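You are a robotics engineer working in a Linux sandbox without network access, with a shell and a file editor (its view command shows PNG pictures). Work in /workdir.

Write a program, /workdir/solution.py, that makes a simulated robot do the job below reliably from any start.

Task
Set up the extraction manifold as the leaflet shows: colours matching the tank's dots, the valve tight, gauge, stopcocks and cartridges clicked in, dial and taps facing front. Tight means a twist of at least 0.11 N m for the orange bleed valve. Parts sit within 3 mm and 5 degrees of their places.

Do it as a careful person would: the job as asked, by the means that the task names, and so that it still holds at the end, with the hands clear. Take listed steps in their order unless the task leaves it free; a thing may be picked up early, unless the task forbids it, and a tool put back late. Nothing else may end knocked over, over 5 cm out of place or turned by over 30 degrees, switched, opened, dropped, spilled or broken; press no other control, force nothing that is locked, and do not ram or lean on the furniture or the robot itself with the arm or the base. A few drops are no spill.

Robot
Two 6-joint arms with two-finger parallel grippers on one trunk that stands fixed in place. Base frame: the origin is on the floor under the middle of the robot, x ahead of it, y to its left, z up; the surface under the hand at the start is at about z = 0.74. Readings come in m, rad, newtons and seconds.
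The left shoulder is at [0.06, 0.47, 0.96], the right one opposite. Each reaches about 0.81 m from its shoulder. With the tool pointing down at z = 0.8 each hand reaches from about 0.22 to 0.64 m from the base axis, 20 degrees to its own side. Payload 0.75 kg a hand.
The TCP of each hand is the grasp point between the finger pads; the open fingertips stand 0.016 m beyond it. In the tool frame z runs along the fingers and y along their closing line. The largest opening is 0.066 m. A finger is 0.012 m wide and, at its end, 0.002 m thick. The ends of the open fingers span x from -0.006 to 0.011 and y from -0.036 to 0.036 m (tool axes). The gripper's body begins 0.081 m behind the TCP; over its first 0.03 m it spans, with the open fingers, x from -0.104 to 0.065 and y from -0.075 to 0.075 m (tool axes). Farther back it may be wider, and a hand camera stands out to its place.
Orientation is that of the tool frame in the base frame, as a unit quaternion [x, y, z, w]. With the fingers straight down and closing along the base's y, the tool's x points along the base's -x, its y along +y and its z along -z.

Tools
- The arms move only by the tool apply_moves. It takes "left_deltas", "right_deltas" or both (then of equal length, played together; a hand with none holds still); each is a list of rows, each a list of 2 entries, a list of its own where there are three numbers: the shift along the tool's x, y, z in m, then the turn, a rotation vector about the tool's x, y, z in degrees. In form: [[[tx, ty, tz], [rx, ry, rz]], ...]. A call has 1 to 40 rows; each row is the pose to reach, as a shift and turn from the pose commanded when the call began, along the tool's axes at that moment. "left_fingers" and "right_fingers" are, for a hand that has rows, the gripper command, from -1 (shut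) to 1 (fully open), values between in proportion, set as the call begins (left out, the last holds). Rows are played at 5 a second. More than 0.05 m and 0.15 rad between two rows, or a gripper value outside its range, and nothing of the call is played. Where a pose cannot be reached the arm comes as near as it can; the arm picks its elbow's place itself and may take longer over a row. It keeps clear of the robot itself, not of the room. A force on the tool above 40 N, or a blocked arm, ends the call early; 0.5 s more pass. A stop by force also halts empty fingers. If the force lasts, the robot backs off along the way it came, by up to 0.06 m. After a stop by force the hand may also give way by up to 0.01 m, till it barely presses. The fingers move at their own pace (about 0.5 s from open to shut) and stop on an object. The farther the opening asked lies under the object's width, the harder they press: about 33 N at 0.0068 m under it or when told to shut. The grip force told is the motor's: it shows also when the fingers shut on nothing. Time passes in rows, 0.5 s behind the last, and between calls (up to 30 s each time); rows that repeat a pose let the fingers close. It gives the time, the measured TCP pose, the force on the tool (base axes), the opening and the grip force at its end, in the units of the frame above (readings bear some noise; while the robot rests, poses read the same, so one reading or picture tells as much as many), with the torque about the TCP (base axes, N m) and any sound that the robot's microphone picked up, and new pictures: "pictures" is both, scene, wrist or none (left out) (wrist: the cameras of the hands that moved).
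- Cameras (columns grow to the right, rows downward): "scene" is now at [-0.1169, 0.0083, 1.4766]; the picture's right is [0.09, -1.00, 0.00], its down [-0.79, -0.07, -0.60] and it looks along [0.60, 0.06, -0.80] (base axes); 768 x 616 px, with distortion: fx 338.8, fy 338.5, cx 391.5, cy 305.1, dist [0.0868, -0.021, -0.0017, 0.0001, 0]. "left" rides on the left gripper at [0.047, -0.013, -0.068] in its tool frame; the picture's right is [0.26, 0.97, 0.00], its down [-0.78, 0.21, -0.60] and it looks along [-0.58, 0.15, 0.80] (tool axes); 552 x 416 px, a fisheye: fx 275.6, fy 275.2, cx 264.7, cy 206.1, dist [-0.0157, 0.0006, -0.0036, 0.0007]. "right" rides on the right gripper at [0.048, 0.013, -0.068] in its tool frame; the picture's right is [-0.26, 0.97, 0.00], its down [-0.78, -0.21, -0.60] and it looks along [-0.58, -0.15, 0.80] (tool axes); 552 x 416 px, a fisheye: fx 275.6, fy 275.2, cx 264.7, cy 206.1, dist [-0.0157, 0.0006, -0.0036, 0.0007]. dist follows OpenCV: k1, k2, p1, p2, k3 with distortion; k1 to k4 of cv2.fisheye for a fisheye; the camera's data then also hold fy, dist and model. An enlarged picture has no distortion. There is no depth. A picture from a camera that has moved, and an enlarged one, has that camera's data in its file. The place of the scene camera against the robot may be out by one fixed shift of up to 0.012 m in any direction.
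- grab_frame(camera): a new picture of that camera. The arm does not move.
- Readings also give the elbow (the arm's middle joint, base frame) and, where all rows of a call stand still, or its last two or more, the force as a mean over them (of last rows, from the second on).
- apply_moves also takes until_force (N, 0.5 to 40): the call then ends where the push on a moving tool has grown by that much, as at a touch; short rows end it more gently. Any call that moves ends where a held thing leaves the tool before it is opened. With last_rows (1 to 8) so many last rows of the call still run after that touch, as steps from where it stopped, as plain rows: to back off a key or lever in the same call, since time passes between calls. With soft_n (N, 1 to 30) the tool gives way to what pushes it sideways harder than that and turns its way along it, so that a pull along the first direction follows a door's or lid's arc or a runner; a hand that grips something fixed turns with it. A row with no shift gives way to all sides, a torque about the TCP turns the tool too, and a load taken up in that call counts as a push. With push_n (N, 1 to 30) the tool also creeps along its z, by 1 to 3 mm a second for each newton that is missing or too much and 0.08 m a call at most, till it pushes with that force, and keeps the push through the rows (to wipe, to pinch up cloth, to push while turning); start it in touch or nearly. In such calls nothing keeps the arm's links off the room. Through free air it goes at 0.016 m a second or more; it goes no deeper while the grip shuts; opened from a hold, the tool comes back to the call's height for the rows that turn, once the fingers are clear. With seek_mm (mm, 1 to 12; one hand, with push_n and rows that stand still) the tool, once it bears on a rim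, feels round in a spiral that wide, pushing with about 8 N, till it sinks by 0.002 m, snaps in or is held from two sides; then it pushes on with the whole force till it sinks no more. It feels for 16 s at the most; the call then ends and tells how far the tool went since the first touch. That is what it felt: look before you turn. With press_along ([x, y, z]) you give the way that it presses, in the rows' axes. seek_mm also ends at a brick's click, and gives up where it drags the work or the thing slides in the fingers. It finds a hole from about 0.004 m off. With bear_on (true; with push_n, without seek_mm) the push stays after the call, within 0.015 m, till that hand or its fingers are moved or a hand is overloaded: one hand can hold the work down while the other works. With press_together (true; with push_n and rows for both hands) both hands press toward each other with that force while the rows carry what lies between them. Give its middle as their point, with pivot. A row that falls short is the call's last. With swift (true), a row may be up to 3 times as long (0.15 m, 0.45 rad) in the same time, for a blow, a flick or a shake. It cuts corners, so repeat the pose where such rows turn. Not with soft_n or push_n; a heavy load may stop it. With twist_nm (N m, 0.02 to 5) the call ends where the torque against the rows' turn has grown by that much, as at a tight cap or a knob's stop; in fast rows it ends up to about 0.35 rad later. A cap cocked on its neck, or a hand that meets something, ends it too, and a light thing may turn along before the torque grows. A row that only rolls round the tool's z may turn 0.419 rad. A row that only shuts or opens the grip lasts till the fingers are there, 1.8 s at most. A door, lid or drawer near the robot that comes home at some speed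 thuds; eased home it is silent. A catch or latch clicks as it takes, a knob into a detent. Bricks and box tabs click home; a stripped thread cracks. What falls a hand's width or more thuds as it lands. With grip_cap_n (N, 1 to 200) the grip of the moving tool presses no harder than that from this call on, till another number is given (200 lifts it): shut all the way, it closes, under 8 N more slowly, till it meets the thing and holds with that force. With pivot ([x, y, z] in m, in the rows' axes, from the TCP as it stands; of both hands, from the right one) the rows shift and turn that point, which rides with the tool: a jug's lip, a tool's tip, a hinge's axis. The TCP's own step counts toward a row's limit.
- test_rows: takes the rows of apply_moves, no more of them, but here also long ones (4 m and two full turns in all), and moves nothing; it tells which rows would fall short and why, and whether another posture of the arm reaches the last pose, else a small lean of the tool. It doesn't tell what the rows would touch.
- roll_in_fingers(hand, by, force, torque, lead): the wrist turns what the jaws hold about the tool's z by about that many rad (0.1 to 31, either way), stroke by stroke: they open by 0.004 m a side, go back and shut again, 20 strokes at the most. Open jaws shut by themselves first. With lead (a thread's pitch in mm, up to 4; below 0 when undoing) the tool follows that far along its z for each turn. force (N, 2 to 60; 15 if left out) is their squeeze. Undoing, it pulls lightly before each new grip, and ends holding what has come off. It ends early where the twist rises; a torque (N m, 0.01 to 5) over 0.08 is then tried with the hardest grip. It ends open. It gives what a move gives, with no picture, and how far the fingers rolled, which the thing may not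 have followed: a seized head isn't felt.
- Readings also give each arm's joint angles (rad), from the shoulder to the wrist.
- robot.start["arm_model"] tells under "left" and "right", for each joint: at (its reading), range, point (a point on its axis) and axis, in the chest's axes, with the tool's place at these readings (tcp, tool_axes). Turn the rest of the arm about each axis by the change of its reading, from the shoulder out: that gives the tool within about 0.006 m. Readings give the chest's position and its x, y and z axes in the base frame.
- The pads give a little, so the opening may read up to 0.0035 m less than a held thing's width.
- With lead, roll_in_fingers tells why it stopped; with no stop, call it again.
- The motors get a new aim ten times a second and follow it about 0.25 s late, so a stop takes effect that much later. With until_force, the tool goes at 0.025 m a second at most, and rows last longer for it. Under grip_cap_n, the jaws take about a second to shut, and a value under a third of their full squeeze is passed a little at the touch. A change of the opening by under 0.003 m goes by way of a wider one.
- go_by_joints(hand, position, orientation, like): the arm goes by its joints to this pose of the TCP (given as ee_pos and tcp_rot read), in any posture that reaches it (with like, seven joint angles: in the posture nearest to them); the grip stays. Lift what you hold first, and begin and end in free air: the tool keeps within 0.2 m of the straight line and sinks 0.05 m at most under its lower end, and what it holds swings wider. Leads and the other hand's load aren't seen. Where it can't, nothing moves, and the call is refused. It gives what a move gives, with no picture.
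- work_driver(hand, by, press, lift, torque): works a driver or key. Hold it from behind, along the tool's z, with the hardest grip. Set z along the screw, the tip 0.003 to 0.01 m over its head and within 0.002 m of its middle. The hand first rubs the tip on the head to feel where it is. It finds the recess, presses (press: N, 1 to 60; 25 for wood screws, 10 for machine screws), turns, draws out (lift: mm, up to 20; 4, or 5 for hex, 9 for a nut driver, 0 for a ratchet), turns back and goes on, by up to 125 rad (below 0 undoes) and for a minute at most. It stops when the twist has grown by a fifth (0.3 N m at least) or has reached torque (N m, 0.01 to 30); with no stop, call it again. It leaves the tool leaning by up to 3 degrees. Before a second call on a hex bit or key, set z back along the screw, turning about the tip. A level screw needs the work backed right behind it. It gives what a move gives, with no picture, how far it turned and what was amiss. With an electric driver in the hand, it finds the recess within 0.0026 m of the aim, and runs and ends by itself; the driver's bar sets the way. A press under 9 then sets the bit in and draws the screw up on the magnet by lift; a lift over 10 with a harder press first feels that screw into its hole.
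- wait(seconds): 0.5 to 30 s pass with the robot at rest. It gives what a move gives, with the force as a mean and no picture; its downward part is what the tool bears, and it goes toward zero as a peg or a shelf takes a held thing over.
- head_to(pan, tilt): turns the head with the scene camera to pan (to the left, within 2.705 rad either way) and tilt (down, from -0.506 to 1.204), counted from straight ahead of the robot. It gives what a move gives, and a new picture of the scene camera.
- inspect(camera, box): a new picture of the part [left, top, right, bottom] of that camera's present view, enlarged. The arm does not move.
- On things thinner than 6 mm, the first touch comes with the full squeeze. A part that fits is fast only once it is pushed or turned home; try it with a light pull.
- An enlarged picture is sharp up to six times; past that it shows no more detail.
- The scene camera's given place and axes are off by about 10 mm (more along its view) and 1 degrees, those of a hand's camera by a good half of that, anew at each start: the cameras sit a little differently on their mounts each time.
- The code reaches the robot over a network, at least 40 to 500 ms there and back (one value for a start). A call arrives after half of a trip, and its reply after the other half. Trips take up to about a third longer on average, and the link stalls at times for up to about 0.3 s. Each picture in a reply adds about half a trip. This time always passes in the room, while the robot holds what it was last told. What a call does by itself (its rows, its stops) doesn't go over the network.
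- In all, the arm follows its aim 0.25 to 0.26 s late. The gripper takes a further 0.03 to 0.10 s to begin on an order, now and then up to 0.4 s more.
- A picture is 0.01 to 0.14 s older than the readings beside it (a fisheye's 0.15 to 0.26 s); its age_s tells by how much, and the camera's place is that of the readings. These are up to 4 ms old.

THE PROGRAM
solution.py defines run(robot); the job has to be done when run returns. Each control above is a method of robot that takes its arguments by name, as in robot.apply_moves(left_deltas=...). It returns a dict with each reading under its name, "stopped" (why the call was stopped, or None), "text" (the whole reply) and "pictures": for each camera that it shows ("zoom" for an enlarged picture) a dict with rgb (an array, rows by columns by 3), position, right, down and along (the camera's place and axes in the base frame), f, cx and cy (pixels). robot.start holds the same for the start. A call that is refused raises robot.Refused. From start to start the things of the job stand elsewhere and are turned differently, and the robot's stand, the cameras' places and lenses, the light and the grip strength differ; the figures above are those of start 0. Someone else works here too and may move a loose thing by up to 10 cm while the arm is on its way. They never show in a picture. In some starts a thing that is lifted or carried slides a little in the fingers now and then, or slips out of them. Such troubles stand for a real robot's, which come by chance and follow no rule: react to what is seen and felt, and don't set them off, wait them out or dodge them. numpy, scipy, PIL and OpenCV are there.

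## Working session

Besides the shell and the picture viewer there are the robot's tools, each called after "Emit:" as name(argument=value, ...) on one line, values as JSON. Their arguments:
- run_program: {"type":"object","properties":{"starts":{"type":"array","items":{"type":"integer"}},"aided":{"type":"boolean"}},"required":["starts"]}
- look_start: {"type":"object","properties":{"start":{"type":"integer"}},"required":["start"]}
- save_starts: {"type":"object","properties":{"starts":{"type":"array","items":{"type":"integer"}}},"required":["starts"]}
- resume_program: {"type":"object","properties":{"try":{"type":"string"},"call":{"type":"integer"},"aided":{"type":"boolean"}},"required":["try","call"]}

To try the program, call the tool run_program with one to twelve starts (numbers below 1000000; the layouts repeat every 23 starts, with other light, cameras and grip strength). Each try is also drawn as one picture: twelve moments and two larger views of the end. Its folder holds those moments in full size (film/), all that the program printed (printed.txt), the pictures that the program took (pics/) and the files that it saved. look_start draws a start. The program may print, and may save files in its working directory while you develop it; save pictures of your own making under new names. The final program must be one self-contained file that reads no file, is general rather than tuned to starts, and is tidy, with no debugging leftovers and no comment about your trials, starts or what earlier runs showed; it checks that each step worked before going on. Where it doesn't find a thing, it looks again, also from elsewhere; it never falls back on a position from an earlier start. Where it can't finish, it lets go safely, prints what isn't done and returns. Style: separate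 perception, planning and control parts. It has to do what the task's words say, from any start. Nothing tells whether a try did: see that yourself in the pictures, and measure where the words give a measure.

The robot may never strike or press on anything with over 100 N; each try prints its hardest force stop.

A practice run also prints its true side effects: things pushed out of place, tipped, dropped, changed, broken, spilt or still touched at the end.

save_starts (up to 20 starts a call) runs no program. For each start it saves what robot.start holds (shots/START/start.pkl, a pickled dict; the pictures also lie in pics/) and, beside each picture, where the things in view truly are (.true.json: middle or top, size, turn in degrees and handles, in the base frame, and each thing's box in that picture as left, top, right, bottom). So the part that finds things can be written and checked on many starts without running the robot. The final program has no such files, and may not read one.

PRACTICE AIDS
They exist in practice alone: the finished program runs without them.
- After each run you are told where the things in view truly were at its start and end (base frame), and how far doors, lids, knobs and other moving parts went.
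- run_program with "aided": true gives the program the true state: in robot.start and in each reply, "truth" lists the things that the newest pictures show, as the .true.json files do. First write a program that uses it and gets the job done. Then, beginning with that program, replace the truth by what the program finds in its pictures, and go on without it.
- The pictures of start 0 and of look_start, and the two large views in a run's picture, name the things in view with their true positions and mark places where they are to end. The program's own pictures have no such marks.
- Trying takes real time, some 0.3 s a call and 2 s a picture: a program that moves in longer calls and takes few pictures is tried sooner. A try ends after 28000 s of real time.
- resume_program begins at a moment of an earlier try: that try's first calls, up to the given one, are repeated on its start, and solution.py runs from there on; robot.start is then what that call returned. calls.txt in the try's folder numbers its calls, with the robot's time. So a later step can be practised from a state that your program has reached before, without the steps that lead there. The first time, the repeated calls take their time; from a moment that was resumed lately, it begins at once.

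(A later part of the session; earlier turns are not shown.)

```bash
cd /workdir; cat dev/src/g_plan.py dev/src/h_hand.py
```

```text
# ======================================================================================
# Planning
# ======================================================================================


class Obstacles:
    """Things as they stand at one moment."""

    NEAR = 20 * MM

    def __init__(self, things):
        self.things = []
        for thing in things:
            corners = apply(thing.world, thing.shape.hull)
            self.things.append((thing.shape, inv(thing.world), corners.min(0) - self.NEAR, corners.max(0) + self.NEAR))

    def gaps(self, points):
        """How far each point is from the nearest thing, counted up to NEAR."""
        flat = points.reshape(-1, 3)
        gaps, least, most = np.full(len(flat), self.NEAR), flat.min(0), flat.max(0)
        for shape, back, low, high in self.things:
            if (least < high).all() and (most > low).all():
                near = np.flatnonzero(((flat > low) & (flat < high)).all(1))
                if len(near):
                    gaps[near] = np.minimum(gaps[near], shape.distance(apply(back, flat[near])))
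        return gaps.reshape(points.shape[:-1])


class Probes:
    """Points all over a hand, and how much room each should have."""

    def __init__(self, arm):
        fingers = []
        for finger in arm.fingers:
            fine, coarse = finger.shape.skin(4 * MM), finger.shape.skin(12 * MM)
            fingers.append(np.vstack([fine[fine[:, 2] > -22 * MM], coarse[coarse[:, 2] <= -22 * MM]]))
        palm = arm.tool.shape.skin(18 * MM)
        self.shut = np.vstack(fingers + [palm])
        self.sides = np.repeat([-1, 1, 0], [len(points) for points in fingers + [palm]])
        self.margins = np.minimum(0.5 * MM + 0.055 * (FINGERTIP[2] - self.shut[:, 2]), 9 * MM)
        self.corners = np.vstack([self.shut[self.shut[:, 2] > 15 * MM][::4], arm.tool.shape.hull])

    def at(self, opening):
        return self.shut + np.outer(self.sides, EY * opening / 2)


@dataclasses.dataclass
class Access:
    """How wide the fingers open at a part, and where the hand comes from or goes to."""
    opening: float
    back: np.ndarray
    cost: float


@dataclasses.dataclass
class Spot:
    """Where a part may be put, at what cost: into a carrier or (None) on the table. It is let go its drop above."""
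    place: np.ndarray
    cost: float
    carrier: Thing = None
    drop: float = 0.0
    final: bool = False


@dataclasses.dataclass
class Leg:
    """One hand takes a part to its seat, or sets it down on the way there. Last is the hand that is to seat it."""
    side: str
    grasp: np.ndarray
    width: float
    taking: Access
    spot: Spot
    last: str


class Planner:
    """Finds grasps, places to change the grasp or the hand, and ways there."""

    BACK, LIFT, GRAZE = 35 * MM, 40 * MM, 3.5 * MM
    ROOM = 0.05
    DETOUR, ASKEW = 2.5, 5.0

    def __init__(self, world):
        self.world = world
        self.probes = {side: Probes(arm) for side, arm in world.arms.items()}

    def lowest(self, side, tools):
        """The height of the hand's lowest point at each tool pose."""
        return (tools[:, 2, :3] @ self.probes[side].corners.T).min(1) + tools[:, 2, 3]

    def effort(self, side, part, tools, rises):
        """The cost of each tool pose for an arm, by its posture there and above; infinite where it is out of reach.

        A stretched arm takes its own friction for a great force and stops, the sooner the more it carries.
        """
        arm = self.world.arms[side]
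        above = tools.copy()
        above[:, 2, 3] += rises
        q, raised = arm.angles_for(tools), arm.angles_for(above)
        room = np.minimum(arm.chain.room(q), arm.chain.room(raised))
        stretch = ramp(np.minimum(q[:, 2], raised[:, 2]), *part.kind.elbow)
        lean = np.arccos(np.clip(-tools[:, 2, 2], -1, 1))
        cost = 0.7 * lean ** 2 + 1.5 * ramp(room, 0.35, 0) ** 2 + 4 * stretch ** 2 + 0.25 * q[:, 3] ** 2 + 0.04 * q[:, 5] ** 2
        return np.where((room > self.ROOM) & (stretch < 1) & (self.lowest(side, tools) > TABLE_TOP), cost, np.inf)

    def access(self, side, tool, width, obstacles, own, graze=0.0):
        """The best way for open fingers to come to a tool pose or leave it, or None. Own is the part between them.

        At a high cost they may lack as much of their room as graze says.
        """
        arm, probes, best = self.world.arms[side], self.probes[side], None
        ways = [-tool[:3, 2], unit(EZ - tool[:3, 2]), EZ]
        shut = (obstacles.gaps(apply(tool, probes.at(width))) - probes.margins).min()
        for gap, narrow in ((7 * MM, 0), (4 * MM, 0.25), (2.5 * MM, 0.6)):
            if shut <= -graze or (best and best.cost <= narrow):
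                break
            points = apply(tool, probes.at(width + 2 * gap))
            there = min(shut, (obstacles.gaps(points) - probes.margins).min())
            for k, way in enumerate(ways if there > -graze else []):
                if arm.chain.room(arm.angles_for(shifted(tool, way * self.BACK))) < self.ROOM:
                    continue
                swept = points + np.linspace(0.15, 1, 5)[:, None, None] * way * self.BACK
                spare = min(there, (obstacles.gaps(swept) - probes.margins).min())
                cost = narrow + 0.05 * k + float(ramp(spare, 4 * MM, 0)) ** 2 + 3 * max(-spare / MM, 0)
                if spare > -graze and (not best or cost < best.cost) and own.gaps(swept).min() > 1.5 * MM:
                    best = Access(width + 2 * gap, way * self.BACK, cost)
                    if spare == there:
                        break
        return best

    def leaving(self, side, part, tool, place, width):
        """The best way for the hand to leave a part at a place, or None."""
        own = Obstacles([Frame(place, shape=part.shape)])
        return self.access(side, tool, width, Obstacles(self.world.things(part)), own, self.GRAZE)

    def gap(self, side, tool):
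        """How near a hand would be to anything at a tool pose."""
        return Obstacles(self.world.things()).gaps(apply(tool, self.probes[side].at(self.world.arms[side].width))).min()

    def stations(self, part, attitudes, count=1):
        """Spots on the free table where the part can be set down."""
        world = self.world
        obstacles = Obstacles([t for t in world.things(part) if t is not world.table])
        spots = np.array([(x, y, TABLE_TOP) for x in np.arange(0.26, 0.52, 0.03) for y in np.arange(-0.2, 0.21, 0.04)])
        spots = spots[(world.inland(spots) > 55 * MM) & (spots[:, 0] < world.tank.world[0, 3] - 0.1)]
        found = []
        if part.bulky:
            if world.mat.found:
                spots = np.vstack([spots, world.mat.world[:3, 3]])
            skin = part.shape.skin(15 * MM)
            skin = skin[skin[:, 2] < 20 * MM] + EZ * 9 * MM
            for yaw in Kind.HEADINGS * DEG:
                points = spots[:, None] + skin @ rot_z(yaw).T
                free = (obstacles.gaps(points).min(1) > 8 * MM) & (world.inland(points).min(1) > -10 * MM)
                found += [Spot(pose(spot, rot_z(yaw)), self.DETOUR) for spot in spots[free]]
            return found
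        ring = np.array([(r * math.cos(a), r * math.sin(a), 5 * MM) for r in (0, 0.02, 0.045) for a in np.arange(8) * math.pi / 4])
        chosen = []
        for spot in sorted(spots, key=lambda p: math.hypot(p[0] - 0.38, p[1])):
            if len(chosen) < count and obstacles.gaps(spot + ring).min() > 15 * MM and all(norm(spot - p) > 0.07 for p in chosen):
                chosen.append(spot)
        for spot, attitude, yaw in itertools.product(chosen, attitudes, Kind.HEADINGS * DEG):
            R = rot_z(yaw) @ attitude
            place = spot - (R @ part.shape.middle) * [1, 1, 0] - EZ * (part.shape.hull @ R[2]).min()
            found.append(Spot(pose(place, R), self.DETOUR + (0.5 if R[2, 2] < 0.9 else part.kind.wobble)))
        return found

    def sockets(self, part):
        """A stopcock hardly stands on the table, but it can wait loosely in the free port of another colour."""
        if part.kind.name != 'stopcock':
            return []
        obstacles, carrier = Obstacles(self.world.things(part)), self.world.carrier(part)[0]
        ports = [self.world.seat(other) for other in self.world.of_kind('stopcock') if other is not part]
        return [Spot(port @ pose(rotation=rot_z(yaw)), self.DETOUR, carrier)
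                for port in ports if obstacles.gaps(apply(port, [EZ * 20 * MM])) > 10 * MM for yaw in Kind.HEADINGS * DEG]

    def leg(self, part):
        """The first leg of the cheapest way of the part to its seat, or None. At a cost, a dial or a tap may get there askew."""
        kind, seat, carrier = part.kind, self.world.seat(part), self.world.carrier(part)[0]
        seats = [Spot(seat @ pose(rotation=rot_z(yaw)), 0, carrier, drop, True) for drop in kind.drops for yaw in kind.yaws]
        askew = [Spot(seat @ pose(rotation=rot_z(yaw)), self.ASKEW + abs(wrap(yaw)), carrier, 0, True)
                 for yaw in Kind.HEADINGS[1:] * DEG if len(kind.mistakes)]
        best, rests = self._search(part, seats), [R for R in kind.rests if R[2, 2] > -0.9]
        if part.world[2, 2] < -0.9:
            rests[1:] = [R @ rot_z(spin) for R in rests[1:] for spin in Kind.HEADINGS[::4] * DEG]
        for attitudes, count, fair in ((rests[:1], 1, self.DETOUR + 1.5), (rests, 1, 2 * self.DETOUR + 1.5), (rests, 3, np.inf)):
            if best is None or best[0] > fair:
                best = self._search(part, seats + askew + self.sockets(part) + self.stations(part, attitudes, count)) or best

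    def twist(self, part):
        """A leg that turns a part in its seat toward the front, as far as goes well with one grasp; or None."""
        world, found = self.world, []
        turn = -world.misfit(part)[3]
        for bite in np.unique(np.minimum(np.array([15, 30, 45, 65]) * DEG, abs(turn))):
            place = part.world @ pose(rotation=rot_z(np.sign(turn) * bite))
            cost, leg = self._search(part, [Spot(place, 0, world.carrier(part)[0], 0, True)]) or (0, None)
            if leg and np.ptp(world.arms[leg.side].angles_for(np.array([part.world, place]) @ leg.grasp), axis=0).max() < 1.4:
                found.append((cost - 4 * bite, leg))
        return min(found, key=lambda each: each[0], default=(0, None))[1]

    def _search(self, part, spots):
        """Spots and grasps form a graph. Room for the hand is only checked where the cheapest way needs it."""
        world, kind, sides, holder = self.world, part.kind, list(self.world.arms), self.world.holder(part)
        grasps, widths, prices = kind.grasps, kind.widths, kind.costs
        if holder:
            grasps, widths, prices = np.r_[grasps, [inv(part.local)]], np.r_[widths, world.arms[holder].width + PAD_GIVE], np.r_[prices, 0]
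        legs, spots = 1 if all(spot.final for spot in spots) else 4, [Spot(part.world, np.inf)] + spots
        places = np.array([shifted(spot.place, EZ * spot.drop) for spot in spots])
        goal, inside = np.array([(spot.final, spot.carrier is not None) for spot in spots]).T
        drops, toll = np.array([(spot.drop, spot.cost) for spot in spots]).T
        toll += drops / (10 * MM) + (drops / (20 * MM)) ** 2
        tools = (places[:, None] @ grasps).reshape(-1, 4, 4)
        keys = np.round(tools[:, :3].reshape(-1, 12) @ np.sqrt(np.arange(2, 14)), 7)
        _, first, index = np.unique(keys, return_index=True, return_inverse=True)
        rises = np.where(inside, kind.rise - drops, self.LIFT)[first // len(grasps)]
        tools = tools[first]
        costs = np.concatenate([self.effort(side, part, tools, rises) + self.dislike(part, side, tools) for side in sides])
        index = np.hstack([index.reshape(len(places), -1) + k * len(first) for k in range(len(sides))])
        blind = 3 * np.maximum(kind.lean_to_see - np.arctan2(-grasps[:, 2, 0], -grasps[:, 2, 2]), 0)
        extra = np.tile(prices / 2 + np.outer(inside, blind), len(sides))
        obstacles, checked = Obstacles(world.things(part)), {}
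        if holder:
            column = (sides.index(holder) + 1) * len(grasps) - 1
            extra[0], extra[0, column], costs[index[0, column]], checked[index[0, column]] = np.inf, 0, 0, None
        useful = np.isfinite(costs[index]).sum(0) > 1
        columns, index, extra = np.flatnonzero(useful), index[:, useful], extra[:, useful]
        while useful.any():
            table = costs[index] + extra
            left, steps = np.where(goal, 0, np.inf), []
            for _ in range(legs):
                onward = table + (left + toll)[:, None]
                steps.append(onward.argmin(0))
                total = table + onward.min(0)
                steps.append(total.argmin(1))
                left = np.where(goal, 0, total.min(1))
            if not np.isfinite(left[0]):
                return None
            way, place = [], 0
            while not goal[place]:
                column = steps.pop()[place]
                way += [(place, column), (steps[-1][column], column)]
                place = steps.pop()[column]
            new = [(place, column) for place, column in way if index[place, column] not in checked]
            for place, column in new:
                side, g = divmod(columns[column], len(grasps))
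                own = Obstacles([Frame(places[place], shape=part.shape)])
                graze = self.GRAZE * (place == 0 and part.world[2, 2] < 0.9)
                access = self.access(sides[side], places[place] @ grasps[g], widths[g], obstacles, own, graze)
                checked[index[place, column]] = access
                costs[index[place, column]] += access.cost if access else np.inf
            if not new:
                target, column = way[1]
                side, g = divmod(columns[column], len(grasps))
                last = sides[columns[way[-1][1]] // len(grasps)]
                return left[0], Leg(sides[side], grasps[g], widths[g], checked[index[0, column]], spots[target], last)
        return None

    @staticmethod
    def dislike(part, side, tools):
        """The cost of tool poses like those at which something went wrong with this part."""
        cost = np.zeros(len(tools))
        for T in (T for hand, T in part.shunned if hand == side):
            cost += 1.5 * np.exp(-(((tools - T) / [0.7, 0.7, 0.7, 0.02]) ** 2).sum((1, 2)))
        return cost

    def order(self, parts):
        """Parts of one kind, those first whose seats are farthest for the hand that fills them.

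        Yet sooner come the stopcocks that may need a free port on their way, and those that a jolt would topple.
        """
        def urgency(part):
            leg = part.found and self.leg(part)
            if not leg:
                return 0
            stretch = norm(self.world.seat(part)[:3, 3] - self.world.arms[leg.last].chain.shoulder)
            loose = part.world[2, 2] > 0.9 and not self.world.in_holder(part.world)
            return stretch + (part.kind.name == 'stopcock') * ((leg.spot.cost > 0) + 2 * loose)
        return sorted(parts, key=urgency, reverse=True) if len(parts) > 1 else parts

    def aside(self, part):
        """The tool pose that sets the held part down on the free table with the least effort and fall; or None."""
        side = self.world.holder(part)
        attitudes = [part.world[:3, :3]] + [leaning(0, lean) @ part.local[:3, :3] for lean in (-0.4, 0, 0.4, 0.8)]
        tools = np.array([spot.place @ inv(part.local) for spot in self.stations(part, attitudes, 3)]).reshape(-1, 4, 4)
        if not len(tools):
            return None
        falls = np.maximum(TABLE_TOP + 2 * MM - self.lowest(side, tools), 0)
        tools[:, 2, 3] += falls
        costs = self.effort(side, part, tools, self.LIFT) + falls / (3 * MM)
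        return tools[costs.argmin()] if np.isfinite(costs.min()) else None

    def swing(self, part, opening):
        """The best arc of tool poses, about the origin of a seated knob, for turning it clockwise; and the hand."""
        seat, obstacles, best = self.world.seat(part)[:3, 3], Obstacles(self.world.things(part)), (0, None, None)
        headings = np.arange(180, -180, -5) * DEG
        for (side, arm), lean in itertools.product(self.world.arms.items(), np.arange(0, 51, 10) * DEG):
            arc = np.array([pose(EZ * 25 * MM - R @ [1.5 * MM, 0, 11 * MM], R) for R in (leaning(h, lean) for h in headings)])
            tools, probes = pose(seat) @ arc, self.probes[side]
            q = arm.angles_for(tools)
            free = arm.chain.room(q) > 0.1
            for k in np.flatnonzero(free):
                free[k] = (obstacles.gaps(apply(tools[k], probes.at(opening))) - probes.margins).min() > 3 * MM
            first = 0
            for k in range(len(arc)):
                if not free[k] or not free[k - 1] or np.abs(q[k] - q[k - 1]).max() > 0.25:
                    first = k
                first = max(first, k - 24)
                worth = (k - first) * (1 - 0.75 * lean) * (1 - 0.6 * ramp(q[first:k + 1, 2].min(), 0.9, 0.55))
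                if worth > best[0]:
                    best = worth, side, arc[first:k + 1]
        return best[1:]

    def way(self, side, goal):
        """Joint angles that lead to the goal over all that is between: the arm is raised at both ends as needed."""
        arm, probes, load = self.world.arms[side], self.probes[side], self.world.load(side)
        other = next(a for a in self.world.arms.values() if a is not arm)
        obstacles = Obstacles(self.world.things(load) + other.body)
        points, margins = probes.at(arm.width)[::2], probes.margins[::2]
        if load:
            skin = apply(load.local, load.shape.skin((14 if load.bulky else 7) * MM))
            points, margins = np.vstack([points, skin]), np.r_[margins, np.full(len(skin), 2 * MM)]
        ends = [(obstacles.gaps(apply(arm.pose_at(q), points)) - margins).min() for q in (arm.angles, goal)]
        raised, best = np.array([0, -1, 0, 0, 0, 0]), None
        for up, down in sorted(itertools.product((0, 0.08, 0.17, 0.28, 0.42), repeat=2), key=sum):
            path = [arm.angles + up * raised] * (up > 0) + [goal + down * raised] * (down > 0) + [goal]
            if (arm.chain.room(np.array(path)) < 0).any():
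                continue
            poses = []
            for a, b in zip([arm.angles] + path, path):
                count = math.ceil(norm((b - a) * [0.6, 0.6, 0.4, 0.25, 0.25, 0.12]) / 0.015) + 1
                poses += [arm.pose_at(q) for q in np.linspace(a, b, count + 1)[1:]]
            poses = np.array(poses)
            spare = (obstacles.gaps(points @ poses[:, :3, :3].transpose(0, 2, 1) + poses[:, None, :3, 3]) - margins).min(1)
            wanted = np.full(len(poses), 9 * MM)
            for end, T in zip(ends, (arm.tool.world, poses[-1])):
                wanted = np.minimum(wanted, end - 2 * MM + 0.08 * np.linalg.norm(poses[:, :3, 3] - T[:3, 3], axis=1))
            short = (wanted - spare).max()
            if short <= 0:
                return path
            if best is None or short < best[0]:
                best = short, path, spare.min()
        return best[1] if best and best[2] > min(0, *ends) - 2 * MM else None


# ======================================================================================
# Control
# ======================================================================================


class Mishap(Exception):
    """A step did not work."""


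class Link:
    """Passes calls to the robot, and each reply to a listener. Its shots are the pictures that are still up to date."""

    def __init__(self, robot):
        self.robot, self.listener, self.moved, self.shots = robot, None, False, []

    def call(self, name, **arguments):
        try:
            reply = getattr(self.robot, name)(**arguments)
        except self.robot.Refused as refusal:
            raise Mishap(f'the robot refused: {refusal}') from None
        self.listener(reply)
        self.moved = name not in ('wait', 'inspect')
        self.shots = self.shots if name == 'inspect' else []
        return reply

    def picture(self, camera, box):
        """A picture is older than the readings, so the robot rests before it is taken."""
        if self.moved:
            self.call('wait', seconds=0.5)
        picture = self.call('inspect', camera=camera, box=box)['pictures']['zoom']
        self.shots.append((camera, max(box[2] - box[0], box[3] - box[1]), picture))
        return picture


class Hand:
    """Moves one arm.

    A joint follows its command only once that leads it by enough to overcome weight and friction. The lead is learnt,
    and a pose is met exactly by a last stroke in which every joint turns.
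    """

    ROW_SHIFT, ROW_TURN = 0.04, 0.13
    LEAST = np.array([6, 8, 9, 11, 12, 10]) * 1e-3
    SCATTER = spread(0.25, 0.13)
    UNSURE = np.diag(np.tile([1.0, 3.5, 2.5, 1.5, 2.0, 1.0], 2) * 1e-3) ** 2

    def __init__(self, link, arm):
        self.link, self.arm, self.side, self.chain = link, arm, arm.side, arm.chain
        self.command, self.exact = arm.angles.copy(), False
        self.learnt, self.doubt = np.zeros(12), self.UNSURE.copy()
        self.habit = np.ones(6)

    def lead(self, q, way):
        """By how much the commands must lead joints that arrive at these angles turning this way (-1, 0 or 1 each)."""
        points, _, tool = self.chain.links(q)
        lever = math.hypot(*(0.3 * points[2] + 0.5 * points[3] + 0.2 * tool[:3, 3] - points[1])[:2])
        weight = 1e-3 * np.array([0, -3 - 45 * lever, -7, 0, -1, 0]) + self.learnt[:6]
        friction = 1e-3 * np.array([2.6, 3 + 40 * lever, 8, 3.5, 4, 3]) + self.learnt[6:]
        return weight + way * friction

    def way_to(self, q):
        return np.sign(q - self.arm.angles) * (np.abs(q - self.arm.angles) > self.LEAST / 4)

    def stroke(self, q, free=True):
        """A short move to these joint readings. The lead is learnt from it if it is through free air."""
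        before, way = self.arm.angles, self.way_to(q)
        command = q + self.lead(q, way)
        T = self.chain.forward(command)
        reply = self.link.call('go_by_joints', hand=self.side, position=T[:3, 3].tolist(),
                               orientation=Rotation.from_matrix(T[:3, :3]).as_quat().tolist(),
                               like=np.insert(command, 2, 0.0).tolist())
        self.command, self.exact = command, True
        self.heed(reply)
        self.link.call('wait', seconds=0.5)
        turned = way * (self.arm.angles - before) > self.LEAST / 2
        if free and turned.any() and np.abs(q - self.arm.angles).max() < 0.04:
            slope = np.hstack([np.eye(6), np.diag(way)])[turned]
            back = np.linalg.inv(self.chain.jacobian(q))[turned]
            noise = back @ self.SCATTER @ back.T
            gain = self.doubt @ slope.T @ np.linalg.inv(slope @ self.doubt @ slope.T + noise)
            self.learnt += gain @ (q - self.arm.angles)[turned]
            self.doubt += 0.002 * self.UNSURE - gain @ slope @ self.doubt

    def run_up(self, goal, start):
        """The start, moved so that every joint turns well on the way to the goal, but the tool strays as little as can be."""
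        need = goal - start
        ways = np.array(list(itertools.product(*[[np.sign(n)] if abs(n) > least else [-1, 1] for n, least in zip(need, self.LEAST)])))
        turns = ways * np.maximum(ways * need, 1.5 * self.LEAST)
        stray = np.linalg.norm((turns - need) @ self.chain.jacobian(goal)[:3].T, axis=1)
        best = np.argmin(stray + 0.7 * MM * (ways != self.habit).sum(1))
        self.habit = ways[best]
        return goal - turns[best]

    def angles_for(self, T):
        q = self.arm.angles_for(T)
        if np.min(self.chain.room(q)) < 0.005:
            raise Mishap('it is out of reach')
        return q

    def arrive(self, T, back):
        """Bring the tool exactly to a pose nearby, by a run-up that begins so far back."""
        goal = self.angles_for(T)
        self.stroke(self.run_up(goal, self.angles_for(shifted(T, back))))
        self.stroke(goal)

    def play(self, commands, **options):
        """One call through these joint commands."""
        origin = self.chain.forward(self.command)
        steps = [step_between(origin, self.chain.forward(q)) for q in commands]
        rows = [[step[:3].tolist(), (step[3:] / DEG).tolist()] for step in steps]
        reply = self.link.call('apply_moves', **{f'{self.side}_deltas': rows}, **options)
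        self.command = commands[-1].copy()
        self.heed(reply, 'push_n' in options)
        return reply

    def heed(self, reply, pressing=False):
        """After a stop the robot holds where it is. Only a pressing hand is meant to be stopped."""
        if reply['stopped'] or pressing:
            self.command, self.exact = self.arm.angles.copy(), False
            if not pressing:
                raise Mishap(reply['stopped'])

    def rows_through(self, aims, pace=1.0):
        """Joint commands, one for each row, that go through the aims."""
        commands = [self.command]
        for aim in aims:
            count = 1
            while True:
                rows = np.linspace(commands[-1], aim, count + 1)
                poses = [self.chain.forward(row) for row in rows]
                size = max(max(norm(s[:3]) / self.ROW_SHIFT, norm(s[3:]) / self.ROW_TURN)
                           for s in map(step_between, poses, poses[1:])) / pace
                if size <= 1:
                    break
                count = max(count + 1, math.ceil(count * size))
            commands += list(rows[1:])
        return commands[1:]

    def follow(self, path, pace=1.0, rest=0, **options):
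        """Take the joint readings through the path."""
        if not self.exact:
            self.stroke(self.arm.angles)
        aims, q = [], self.arm.angles
        for goal in path:
            way = np.sign(goal - q) * (np.abs(goal - q) > self.LEAST / 4)
            if not aims and np.abs(q + self.lead(q, way) - self.command).max() > 0.015:
                aims.append(q + self.lead(q, 0.7 * way))
            aims.append(goal + self.lead(goal, way))
            q = goal
        travel = min(1.0, norm(q - self.arm.angles) / 1.5)
        self.doubt = (1 - travel) * self.doubt + travel * self.UNSURE / 2
        commands = self.rows_through(aims, pace)
        commands += commands[-1:] * rest
        for k in range(0, len(commands), 30):
            reply = self.play(commands[k:k + 30], **options)
        return reply

    def line(self, T, spacing=12 * MM):
        """Joint angles along the straight way from the tool's pose to this one."""
        here = self.arm.tool.world
        step = step_between(here, T)
        count = max(1, math.ceil(max(norm(step[:3]) / spacing, norm(step[3:]) / 0.1)))
        return self.angles_for(np.array([nudged(here, step * k / count) for k in range(1, count + 1)]))

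    def shift(self, way, **options):
        """Move the tool in a straight line, as far of the way as it reaches."""
        for share in (1, 0.7, 0.4, 0.2):
            T = shifted(self.arm.tool.world, share * way)
            if self.chain.room(self.arm.angles_for(T)) > 0.01:
                return self.follow(self.line(T), **options)
        return None

    def press(self, force, **options):
        """Let the robot creep straight down until it presses with the force."""
        along = -self.arm.tool.world[2, :3]
        return self.play([self.command] * 3, push_n=force, press_along=along.tolist(), **options)

    def fingers(self, opening):
        return {f'{self.side}_fingers': float(np.clip(2 * opening / WIDEST - 1, -1, 1))}

    def grip(self, opening, **options):
        """Move the fingers, with the arm at ease so that it neither pushes nor springs."""
        command = self.arm.angles + self.lead(self.arm.angles, 0) if self.exact else self.command
        return self.play([command] * 3, **self.fingers(opening), **options)
```

```bash
cd /workdir; cat dev/build; cat dev/lm; cat dev/lg; ls runs | tail -20; dev/lm 046_start103 12 170 | head -80
```

```text
#!/bin/bash
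# builds the single file; "dev/build stub" installs the logging stub instead
cd /workdir
if [ "$1" = stub ]; then printf "import sys; sys.path.insert(0,'/workdir/dev')\nfrom x4 import *\ndef run(robot):\n    D.views=True; go(robot)\n" > solution.py; exit; fi
cat $(ls dev/src/*.py | LC_ALL=C sort) > ${1:-solution.py}
python3 -m py_compile ${1:-solution.py} && wc -l ${1:-solution.py}; awk 'length>130{n++} length>m{m=length} END{print n" lines over 130, longest "m}' ${1:-solution.py}
#!/bin/bash
# mishaps with context: lm RUN [before]
/workdir/dev/lg $1 | grep -v "SURVEY\| pin .* False\|fingers left\|fingers right" | sed 's/ real [0-9]*//; s/ gap 7.0//; s/call //; s/ | .* < .*//; s/ alt .*//' | grep -B${2:-3} --no-group-separator "^==\|MISHAP\|TRUTH\|TURNED\|FAIL\|tighten\|Error" | cut -c1-${3:-150}
#!/bin/bash
# compact log: lg RUN [from-line]
for d in /workdir/runs/$1*; do echo "== $d"; tail -n +${2:-1} $d/log.txt | sed -e 's/\[ */[/g; s/  */ /g; s/apply_moves//; s/the commanded pose is now the measured one//; s/the [a-z]* tool went since the first touch/went/; s/stopped in row [0-9]* ([a-z]* hand): it sank and bears again, or is held from two sides/sank/' | grep -v '^ File\|^ *[~^]*$' | cut -c1-200; done
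045_start47
045_start49
045_start50
045_start53
045_start56
045_start79
046_start102
046_start103
046_start70
046_start72
046_start73
046_start75
046_start76
046_start78
047_start102
047_start117
047_start120
047_start73
047_start76
047_start78
== /workdir/runs/046_start103
 lower 9.1 calls 4 off [1.5 -0.5]
 126  ['went: [0.0005, -0.0002, -0.0002]', 'stopped in row 3 (left hand): the force on the tool passed its limit at 40 N (the readings are from after the stop); ']
 v21 ok 1/1 l+s valve 95/129,88/16 tank 100/64,95/22 f100 s2.1 [-1. 0.1 0.7 -0.4 0.4 -0.2] err [5.7 3. 1.1] tilt 0/1
 v23 ok 1/1 l+s valve 89/122,95/20 tank 96/55,75/20 f50 s1.2 [-0. -0. -0.6 0.6 -0.1 0. ] err [6. 3. 0.5] tilt 0/0
 v25 ok 1/1 l+s valve 90/122,96/26 tank 100/73,100/21 f100 s2.8 [0.1 -0.1 0.1 -0.5 0.2 -0.1] err [5.5 3.3 0.7] tilt 0/1
 v27 ok 1/1 l+s valve 84/123,96/24 tank 99/78,100/21 f100 s5.0 [-0. -0.1 -0.7 -0.2 0.1 -0. ] err [6.5 3.5 1. ] tilt 0/1
 v29 ok 1/1 l+s valve 83/123,100/24 tank 96/72,100/22 f100 s3.6 [0.1 0.2 -0.6 0. -0.1 -0. ] err [6.3 4. 0.4] tilt 0/1
 v31 ok 1/1 l+s valve 85/123,96/23 tank 99/72,100/22 f100 s3.7 [0. 0.2 -0.7 0.2 0.1 -0. ] err [5.8 3.8 0.7] tilt 0/1
 v33 ok 1/1 l+s valve 91/123,96/23 tank 96/72,100/21 f100 s4.0 [0. 0.1 -0.6 0.1 0. -0. ] err [5.8 4.6 1.1] tilt 0/1
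 v35 ok 1/1 l+s valve 90/123,96/24 tank 99/71,100/22 f100 s3.6 [0. -0.2 -0.6 -0.3 -0.1 -0. ] err [6.3 4.1 0.5] tilt 0/1
 v37 ok 1/1 l+s valve 93/110,100/24 tank 93/74,100/22 f97 s2.8 [0. 0. -0.7 0.2 0. -0. ] err [6. 4.4 0.8] tilt 0/1
 v39 ok 1/1 l+s valve 88/109,100/22 tank 97/61,100/23 f100 s1.2 [0. 0.1 -0. 0. 0. 0. ] err [6. 4.4 0.9] tilt 0/1
 tighten 359 ('left', 6, 40.2825475332557) -9 -9 -20 -18 -19 -24 -2 -16 -9 -8 2 -13 6 -9 2 -11 -16 2 -21 -5 -1 -12 -14 -15 -12 -11 9 -3 13 8 8 [0.555, 0.071, 0.796]
```

```bash
cd /workdir; dev/lg 046_start103 | grep -v "SURVEY\| pin .* False\|fingers left\|fingers right" | sed 's/ real [0-9]*//; s/ gap 7.0//' | grep -n "" | sed -n '8,50p' | cut -c1-190; cat dev/x4.py | head -150
```

```text
8:PLAN call 56 valve right to [0.38 0. ] tilt 0 h 24 lean 10 pick 11@15 put 10@60 0.1s
9: v10 ok 1/1 r valve 91/112 tray 0/0 f0 s1.2 [0.3 -0.1 0.1 -0.1 0.5 -0. ] err [12.2 -2.3 -2.1] tilt 0/1
10: v11 ok 1/1 r valve 92/102 f100 s0.8 [-0.9 -0. -0.1 0. 0.4 -0. ] err [11.8 -2.4 -2.6] tilt 0/0
11: v12 ok 1/1 r valve 82/102 f100 s0.4 [-0. 0.1 -0. 0.1 0. -0. ] err [11.9 1.3 -2.8] tilt 0/0
12: hover call 77 [1.2 0. 5.7 -0. -0.4 0. ] inhand [-2.8 -0.6 -0.9 0.2 0.6 0. ] w 24.2 calls 10
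13: lower -1.7 calls 6 off [0.7 0.7]
14: v13 ok 1/1 r+s valve 82/112,100/12 f100 s2.6 [-3.7 4.1 -1.7 0.1 0.6 -0. ] err [7.4 2.1 -3.2] tilt 0/0
15:PLAN call 88 valve left final h 24 lean 30 pick 30@-30 put 30@-45 0.0s
16: v15 ok 1/1 l valve 76/124 f0 s1.9 [0.4 0.4 1.3 -0. -0.2 -0. ] err [7.4 2.7 -1.9] tilt 0/0
17: v16 ok 1/1 l valve 75/138 f98 s1.2 [-0.7 0.2 -0.1 -0. 0. 0. ] err [6.7 2.8 -2.2] tilt 1/0
18: v17 ok 1/1 l+s valve 77/142,0/0 tank 86/101,94/32 f93 s3.1 [-0. 0.1 -0.1 0.1 0.1 -0.1] err [5. 3.8 1.9] tilt 0/1
19: v19 ok 1/1 l+s valve 74/141,0/0 tank 91/93,100/18 f99 s1.6 [0. -0. 0. -0. -0. 0.] err [4.9 3.6 0.9] tilt 1/1
20: hover call 117 [0. -0.4 14.6 0.2 -0.1 -0.1] inhand [-0.2 0.6 0.2 -0.1 -0. 0. ] w 24.0 calls 17
21: lower 9.1 calls 4 off [1.5 -0.5]
22: call 126  ['went: [0.0005, -0.0002, -0.0002]', 'stopped in row 3 (left hand): the force on the tool passed its limit at 40 N (the readings are from after the stop); ']
23: v21 ok 1/1 l+s valve 95/129,88/16 tank 100/64,95/22 f100 s2.1 [-1. 0.1 0.7 -0.4 0.4 -0.2] err [5.7 3. 1.1] tilt 0/1
24: v23 ok 1/1 l+s valve 89/122,95/20 tank 96/55,75/20 f50 s1.2 [-0. -0. -0.6 0.6 -0.1 0. ] err [6. 3. 0.5] tilt 0/0
25: v25 ok 1/1 l+s valve 90/122,96/26 tank 100/73,100/21 f100 s2.8 [0.1 -0.1 0.1 -0.5 0.2 -0.1] err [5.5 3.3 0.7] tilt 0/1
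26: v27 ok 1/1 l+s valve 84/123,96/24 tank 99/78,100/21 f100 s5.0 [-0. -0.1 -0.7 -0.2 0.1 -0. ] err [6.5 3.5 1. ] tilt 0/1
27: v29 ok 1/1 l+s valve 83/123,100/24 tank 96/72,100/22 f100 s3.6 [0.1 0.2 -0.6 0. -0.1 -0. ] err [6.3 4. 0.4] tilt 0/1
28: v31 ok 1/1 l+s valve 85/123,96/23 tank 99/72,100/22 f100 s3.7 [0. 0.2 -0.7 0.2 0.1 -0. ] err [5.8 3.8 0.7] tilt 0/1
29: v33 ok 1/1 l+s valve 91/123,96/23 tank 96/72,100/21 f100 s4.0 [0. 0.1 -0.6 0.1 0. -0. ] err [5.8 4.6 1.1] tilt 0/1
30: v35 ok 1/1 l+s valve 90/123,96/24 tank 99/71,100/22 f100 s3.6 [0. -0.2 -0.6 -0.3 -0.1 -0. ] err [6.3 4.1 0.5] tilt 0/1
31: v37 ok 1/1 l+s valve 93/110,100/24 tank 93/74,100/22 f97 s2.8 [0. 0. -0.7 0.2 0. -0. ] err [6. 4.4 0.8] tilt 0/1
32: v39 ok 1/1 l+s valve 88/109,100/22 tank 97/61,100/23 f100 s1.2 [0. 0.1 -0. 0. 0. 0. ] err [6. 4.4 0.9] tilt 0/1
33: tighten call 359 ('left', 6, 40.2825475332557) -9 -9 -20 -18 -19 -24 -2 -16 -9 -8 2 -13 6 -9 2 -11 -16 2 -21 -5 -1 -12 -14 -15 -12 -11 9 -3 13 8 8 [0.555, 0.071, 0.796]
34:SEATED call 359 t 626 valve misfit 0.4 -0.5 0.8 0.0 [0.555, 0.071, 0.796] 131.0 0
35:PLAN call 359 gauge right final h 44 lean 20 pick 20@-269 put 20@-264 0.1s
36: v41 ok 1/1 r gauge 88/106 tray 0/0 f50 s1.7 [-0.8 -0.3 0. -0. 0.2 0.7] err [12.9 0.3 -1.8] tilt 0/0 yaw 0/1.3
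37: v42 ok 1/1 r gauge 87/109 f98 s1.3 [-0.3 1.4 -0.1 1.6 1.2 -0.3] err [12. 0.2 -2.8] tilt 2/2 yaw 1/1.1
38: v43 ok 1/1 r+s gauge 80/129,82/61 tank 90/124,86/51 f100 s3.9 [0. -0.5 0.1 -0.4 -0. 0. ] err [9.2 4.3 -0.4] tilt 2/0 yaw 6/6.0
39: v45 ok 1/1 r+s gauge 77/128,85/60 tank 90/123,90/51 f100 s1.4 [0. 0.1 0. 0.2 -0.1 0. ] err [8.6 4.2 0.1] tilt 1/0 yaw 6/5.9
40: hover call 384 [0.3 0.1 15.4 0.2 -0. 0.1] inhand [-0.2 0.9 0.1 1.2 1. -0.2] w 19.1 calls 13
41: call 385  ['went: [-0.0001, -0.0008, -0.0008]', 'heard: snap', 'sank; ']
42: click calls 1 off [0.4 -0.6 -0.9]
43: v47 ok 1/1 r+s gauge 62/84,88/66 tank 86/58,90/41 f100 s2.9 [1.2 0.6 0.8 0.3 -2.2 -1.9] err [8.8 4.3 0.5] tilt 0/3 yaw 5/3.7
44:SEATED call 392 t 668 gauge misfit 1.6 -0.3 2.5 -2.2 [0.585, -0.244, 0.811] -85.0 0
45:PLAN call 392 rack left to [0.41 0.04] tilt 0 h 76 lean 10 pick 10@-71 put 10@-15 1.1s
46: v49 ok 1/1 l rack 99/117 f98 s1.7 [0.2 0.4 -0.1 -0. -0.1 0. ] err [5.8 4.9 -1.7] tilt 0/0 yaw -26/-26.0
47: v50 ok 1/1 l rack 95/88 f92 s0.5 [0.8 -0.3 -0.2 0.1 -0.5 0.1] err [6.3 4.8 -2.3] tilt 0/1 yaw -26/-26.2
48: v51 ok 2/2 l rack 97/91 f92 s3.4 [-0.4 -0.7 -5.3 -0.4 0.2 -0. ] err [6.4 4. -1.1] tilt 0/0 yaw 30/30.2 alt 0.58 0.97
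49: hover call 414 [-0.6 0.4 2.1 0.1 0.2 -0.1] inhand [0.3 -0.2 -4.9 -0.3 -0.4 0. ] w 15.0 calls 10
50: lower -1.1 calls 6 off [0.7 0.4]
"""Development harness: logging, overlays, state dumps."""
exec(open('/workdir/dev/lib.py').read())
import re,traceback
def log(*a):
    with open('log.txt','a') as f: print(*a,file=f)
class D: n=0; truth=None; shots=0; reply=None; job=None; t=0; fits=[]; views=False; t0=time.time(); known={}
def wrap_(cls,name):
    def deco(f):
        old=getattr(cls,name); setattr(cls,name,lambda *a,**k:f(old,*a,**k)); return f
    return deco
@wrap_(Link,'call')
def _(old,s,name,**kw):
    try: r=old(s,name,**kw)
    finally: D.n+=1
    D.reply=r; D.t=r.get('t',D.t)
    for h in SIDES:
        if h+'_ft_force' in r and norm(r[h+'_ft_force'])>33 and name!='inspect': log('   FORCE call',D.n,h,'%.0f'%norm(r[h+'_ft_force']),'elbow %.2f'%r[h+'_joint angles'][3])
    if r.get('truth'): D.truth=r['truth']; track(r['truth'])
    extra=[l for l in r['text'].split('\n') if re.search('heard|went since|stopped|short|amiss|rolled',l)]
    if extra: log('   call',D.n,name,extra)
    return r
def part_of(w,name):
    ws=name.split(); col={v:k for k,v in COLOURS.items()}.get(ws[0]); return w.parts.get((ws[-1],col))
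def track(truth):
    for t in truth:
        p=part_of(D.job.world,t['name']) if D.job else None; o=D.known.get(t['name'])
        if o and p is not D.part and (norm(np.subtract(t['centre'],o['centre']))>4*MM or abs(t['tilt']-o['tilt'])>8) and not (p and p.seated and o.get('own')): log('   TRUTH call',D.n,t['name'],'moved',o['centre'],'->',t['centre'],'tilt',o['tilt'],t['tilt'])
        D.known[t['name']]=dict(t,own=p is D.part)
D.part=None
def true_of(part):
    for t in D.truth or []:
        if part_of(D.job.world,t['name']) is part: return t
def err(part):
    t=true_of(part)
    if not t: return ''
    s='err %s tilt %s/%.0f'%(((part.middle()-t['centre'])/MM).round(1),t['tilt'],angle_between(part.world[:3,2],EZ)/DEG)
    if not part.kind.round and t['tilt']<20: s+=' yaw %.0f/%.1f'%(wrap((t['yaw']+90)*DEG)/DEG,math.atan2(part.world[1,0],part.world[0,0])/DEG)
    return s
@wrap_(Fit,'__init__')
def _(old,s,*a): old(s,*a); s.kept=False; D.fits.append(s)
@wrap_(Fit,'keep')
def _(old,s): old(s); s.kept=True
def sup(f,t,v):
    m=[e.matched[e.owner==e.targets.index(t)] for e in f.edges if e.view is v and t in e.targets]; m=np.concatenate(m) if m else np.zeros(0)
    return '%.0f/%d'%(100*m.sum()/max(len(m),1),len(m))
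def save(s,f,name):
    for v,tg in f.sightings:
        cv2.imwrite('v%03d_%s.jpg'%(D.shots,name.replace(' ','_')),draw(v,tg,s.scenery(),f),[1,85])
        if D.views: pickle.dump(dict(truth=D.truth,scene=v.camera is s.camera,image=(v.image*255).round().clip(0,255).astype(np.uint8),f=v.f,centre=v.centre,cam=v.camera.world,things={t.name:t.world for t in s.things()},targets=[getattr(t,'name',None) for t in tg],body={h:[b.world for b in a.body] for h,a in s.arms.items()}),open('view%03d.pkl'%D.shots,'wb'))
        D.shots+=1
@wrap_(World,'study')
def _(old,s,targets,cameras,*a,**k):
    D.fits=[]; t0=time.process_time(); before=targets[0].local.copy(); ok=old(s,targets,cameras,*a,**k)
    f=next((f for f in D.fits[::-1] if f.kept),D.fits[0]); n=D.shots; save(s,f,targets[0].name); show=list(targets)+list(k.get('besides',[]))[:1]
    log('  v%d'%n,'ok' if ok else 'FAIL','%d/%d'%(D.fits.index(f)+1,len(D.fits)),'+'.join(c[0] for c in cameras),*[t.name.split()[-1]+' '+','.join(sup(f,t,v) for v,_ in f.sightings) for t in show],*['f%.0f'%(100*np.mean([f.support(t)[0] for t in s.arms[c].fingers])) for c in cameras if c!='scene'],'s%.1f'%f.surprise(),d6(step_between(before,targets[0].local)).round(1),err(targets[0]) if isinstance(targets[0],Part) else '',*(['alt']+['%.2f'%g.support(targets[0])[0] for g in D.fits] if len(D.fits)>1 else []))
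    D.fits=[]; return ok
@wrap_(World,'turn_to_match')
def _(old,s,part,fit):
    b=part.world; n=len(D.fits); old(s,part,fit)
    if len(D.fits)>n: log('  TURNED',part.name,d6(step_between(b,part.world))[5],'%.2f -> %.2f'%(fit.support(part)[0],D.fits[-1].support(part)[0]))
@wrap_(World,'study_fingers')
def _(old,s,side):
    D.fits=[]; a=s.arms[side]; b=a.camera.local.copy(); old(s,side); f=D.fits[0]; save(s,f,'fingers')
    log('  v%d fingers'%(D.shots-1),side,*['%.2f/%d'%f.support(t) for t in a.fingers],'s%.1f'%f.surprise(),d6(step_between(b,a.camera.local)).round(1))
@wrap_(Finder,'pin')
def _(old,s,thing,view,pixel):
    D.fits=[]; ok=old(s,thing,view,pixel); w=s.world
    if D.fits and (view.camera is not w.camera or D.part or not ok):
        f=D.fits[-1]; save(w,f,'pin_'+thing.name); log('  v%d pin'%(D.shots-1),thing.name,ok,*['%.2f'%g.support(thing)[0] for g in D.fits],thing.middle().round(3),err(thing) if isinstance(thing,Part) else '')
    D.fits=[]; return ok
@wrap_(Finder,'survey')
def _(old,s):
    old(s); w=s.world; log('SURVEY call',D.n,'tank',w.tank.world[:3,3].round(3),'lost',[t.name for t in [w.tank,w.tray,w.mat,*w.parts.values()] if not t.found],'lying',[p.name for p in w.parts.values() if p.found and p.world[2,2]<.9])
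def plan_log(old,s,part):
    t0=time.process_time(); l=old(s,part)
    if D.part is not part: return l
    if l is None: log('PLAN',part.name,'none'); return l
    R=l.grasp[:3,:3]; tl=lambda T:'%.0f@%.0f'%(angle_between(T[:3,2],-EZ)/DEG,math.atan2(T[1,1],T[0,1])/DEG-90)
    log('PLAN call',D.n,part.name,l.side,'final'+(' ASKEW' if l.spot.cost else '') if l.spot.final else 'to %s tilt %.0f'%(l.spot.place[:2,3].round(2),angle_between(l.spot.place[:3,2],EZ)/DEG)+(' SOCKET' if l.spot.carrier else ''),'h %.0f'%(apply(l.grasp,FINGERTIP-EZ*Kind.DEPTH)[2]/MM),'lean %.0f'%(math.atan2(-R[2,0],-R[2,2])/DEG),'pick',tl(part.world@l.grasp),'put',tl(l.spot.place@l.grasp),'gap %.1f'%((l.taking.opening-l.width)/2/MM) if l.taking else 'held','drop %.0f'%(l.spot.drop/MM) if l.spot.drop else '','%.1fs'%(time.process_time()-t0))
    return l
wrap_(Planner,'leg')(plan_log); wrap_(Planner,'twist')(plan_log)
_lower=Fitter.lower
def lower(hand,tool_at,*a):
    n=D.n; h=_lower(hand,tool_at,*a); log('  lower %.1f calls %d'%(h/MM,D.n-n),'off',((hand.arm.tool.world-tool_at(0))[:2,3]/MM).round(1)); return h
Fitter.lower=staticmethod(lower)
@wrap_(Fitter,'bring')
def _(old,s,part,leg):
    n=D.n; f=old(s,part,leg); a=s.hands[leg.side].arm
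    log('  hover call',D.n,d6(step_between(f(0)@part.local,part.world)).round(1),'inhand',d6(step_between(inv(leg.grasp),part.local)).round(1),'w %.1f'%(a.width/MM),'calls',D.n-n); return f
@wrap_(Fitter,'press_home')
def _(old,s,part,leg):
    log('PRESS_HOME call',D.n,part.name,'fast',part.fast,'misfit',(np.array(s.world.misfit(part))/[MM,MM,DEG,DEG]).round(1)); old(s,part,leg)
    log('  home',err(part))
_click=Fitter.click
def click(hand,part,tool_at,*a):
    n=D.n
    try: _click(hand,part,tool_at,*a)
    finally: log('  click calls %d'%(D.n-n),'off',((hand.arm.tool.world-tool_at(0))[:3,3]/MM).round(1))
Fitter.click=staticmethod(click)
@wrap_(Fitter,'tighten')
def _(old,s,v):
    tw=[]; f=Hand.follow
    def follow(h,path,*a,**k):
        r=f(h,path,*a,**k)
        if k.get('rest')==3: z=h.arm.tool.world[:3,2]; tw.append('%.0f'%(100*r[h.side+'_wrist_torque']@z/z[2] if 0 else 100*(r[h.side+'_wrist_torque']@z)/z[2])); D.arc=(h.side,len(path),angle_between(z,-EZ)/DEG)
        return r
    Hand.follow=follow; D.arc=None
    try: old(s,v)
    finally: Hand.follow=f; log('  tighten call',D.n,D.arc,' '.join(tw),(true_of(v) or {}).get('centre'))
@wrap_(World,'accept')
def _(old,s,part):
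    m=s.misfit(part); old(s,part); t=true_of(part); log('SEATED call',D.n,'t %.0f'%D.t,'real %.0f'%(time.time()-D.t0),part.name,'misfit %.1f %.1f %.1f %.1f'%(m[0]/MM,m[1]/MM,m[2]/DEG,m[3]/DEG),*([t['centre'],t['yaw'],t['tilt']] if t else []))
@wrap_(Job,'install')
def _(old,s,part):
    dump(s,part.name.replace(' ','_')+'.pkl'); D.part=part; old(s,part); D.part=None
D.mishaps=0; D.most=9; D.limit=4200
@wrap_(Job,'step')
def _(old,s,part):
    if D.mishaps>=D.most or time.time()-D.t0>D.limit: raise SystemError('dev abort')
    try: return old(s,part)
    except Mishap as m: D.mishaps+=1; log('MISHAP call',D.n,part.name,m,'|',' < '.join(f.name for f in traceback.extract_tb(m.__traceback__)[::-1] if f.name not in ('_','<lambda>'))[:80]); raise
@wrap_(Job,'recover')
def _(old,s,*a):
    try: return old(s,*a)
    except Mishap as m: D.mishaps+=1; log('MISHAP in recover',D.n,m,'|',' < '.join(f.name for f in traceback.extract_tb(m.__traceback__)[::-1] if f.name not in ('_','<lambda>'))[:80]); raise
def dump(job,name):
    link=job.scout.link; robot=link.robot; link.robot=None
    try: pickle.dump((job,D.n),open(name,'wb'))
    finally: link.robot=robot
    with open('dumps.txt','a') as f: print(name,D.n,file=f)
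def load(robot,name):
    job,D.n=pickle.load(open(name,'rb')); job.scout.link.robot=robot; D.job=job; D.truth=robot.start.get('truth')
    w=job.world; kinds=make_kinds(); w.tank.shape,w.tray.shape,w.mat.shape=tank_shape(),tray_shape(),mat_shape()
    for (k,c),p in w.parts.items(): p.kind=kinds[k]; p.shape=p.kind.shape(c)
    job.scout.prepare=lambda:None
    return job
def say(tag,h):
    r=D.reply; log(tag,'F',r.get(h+'_ft_force'),'w',r.get(h+'_gripper_width'),'g',r.get(h+'_grasp_force'),'tq',r.get(h+'_wrist_torque'))
def go(robot,name=None):
    j=D.job=load(robot,name) if name else Job(robot)
    if name: del j.scout.prepare; Scout.prepare=lambda s:None
    try: j.run()
    except Exception: log(traceback.format_exc())
    log('FINAL',truths('stopcock','cartridge'))
    log('END call',D.n,'t %.0f'%D.t,'real %.0f'%(time.time()-D.t0),'cpu %.0f'%time.process_time(),'undone',[p.name for p in j.world.parts.values() if not p.seated])
def auto(robot,*runs):
    """Resume with the dump whose arms stand as the robot's do."""
    import glob
    for r in runs:
        for f in glob.glob('/workdir/runs/%s/dumps.txt'%r):
```

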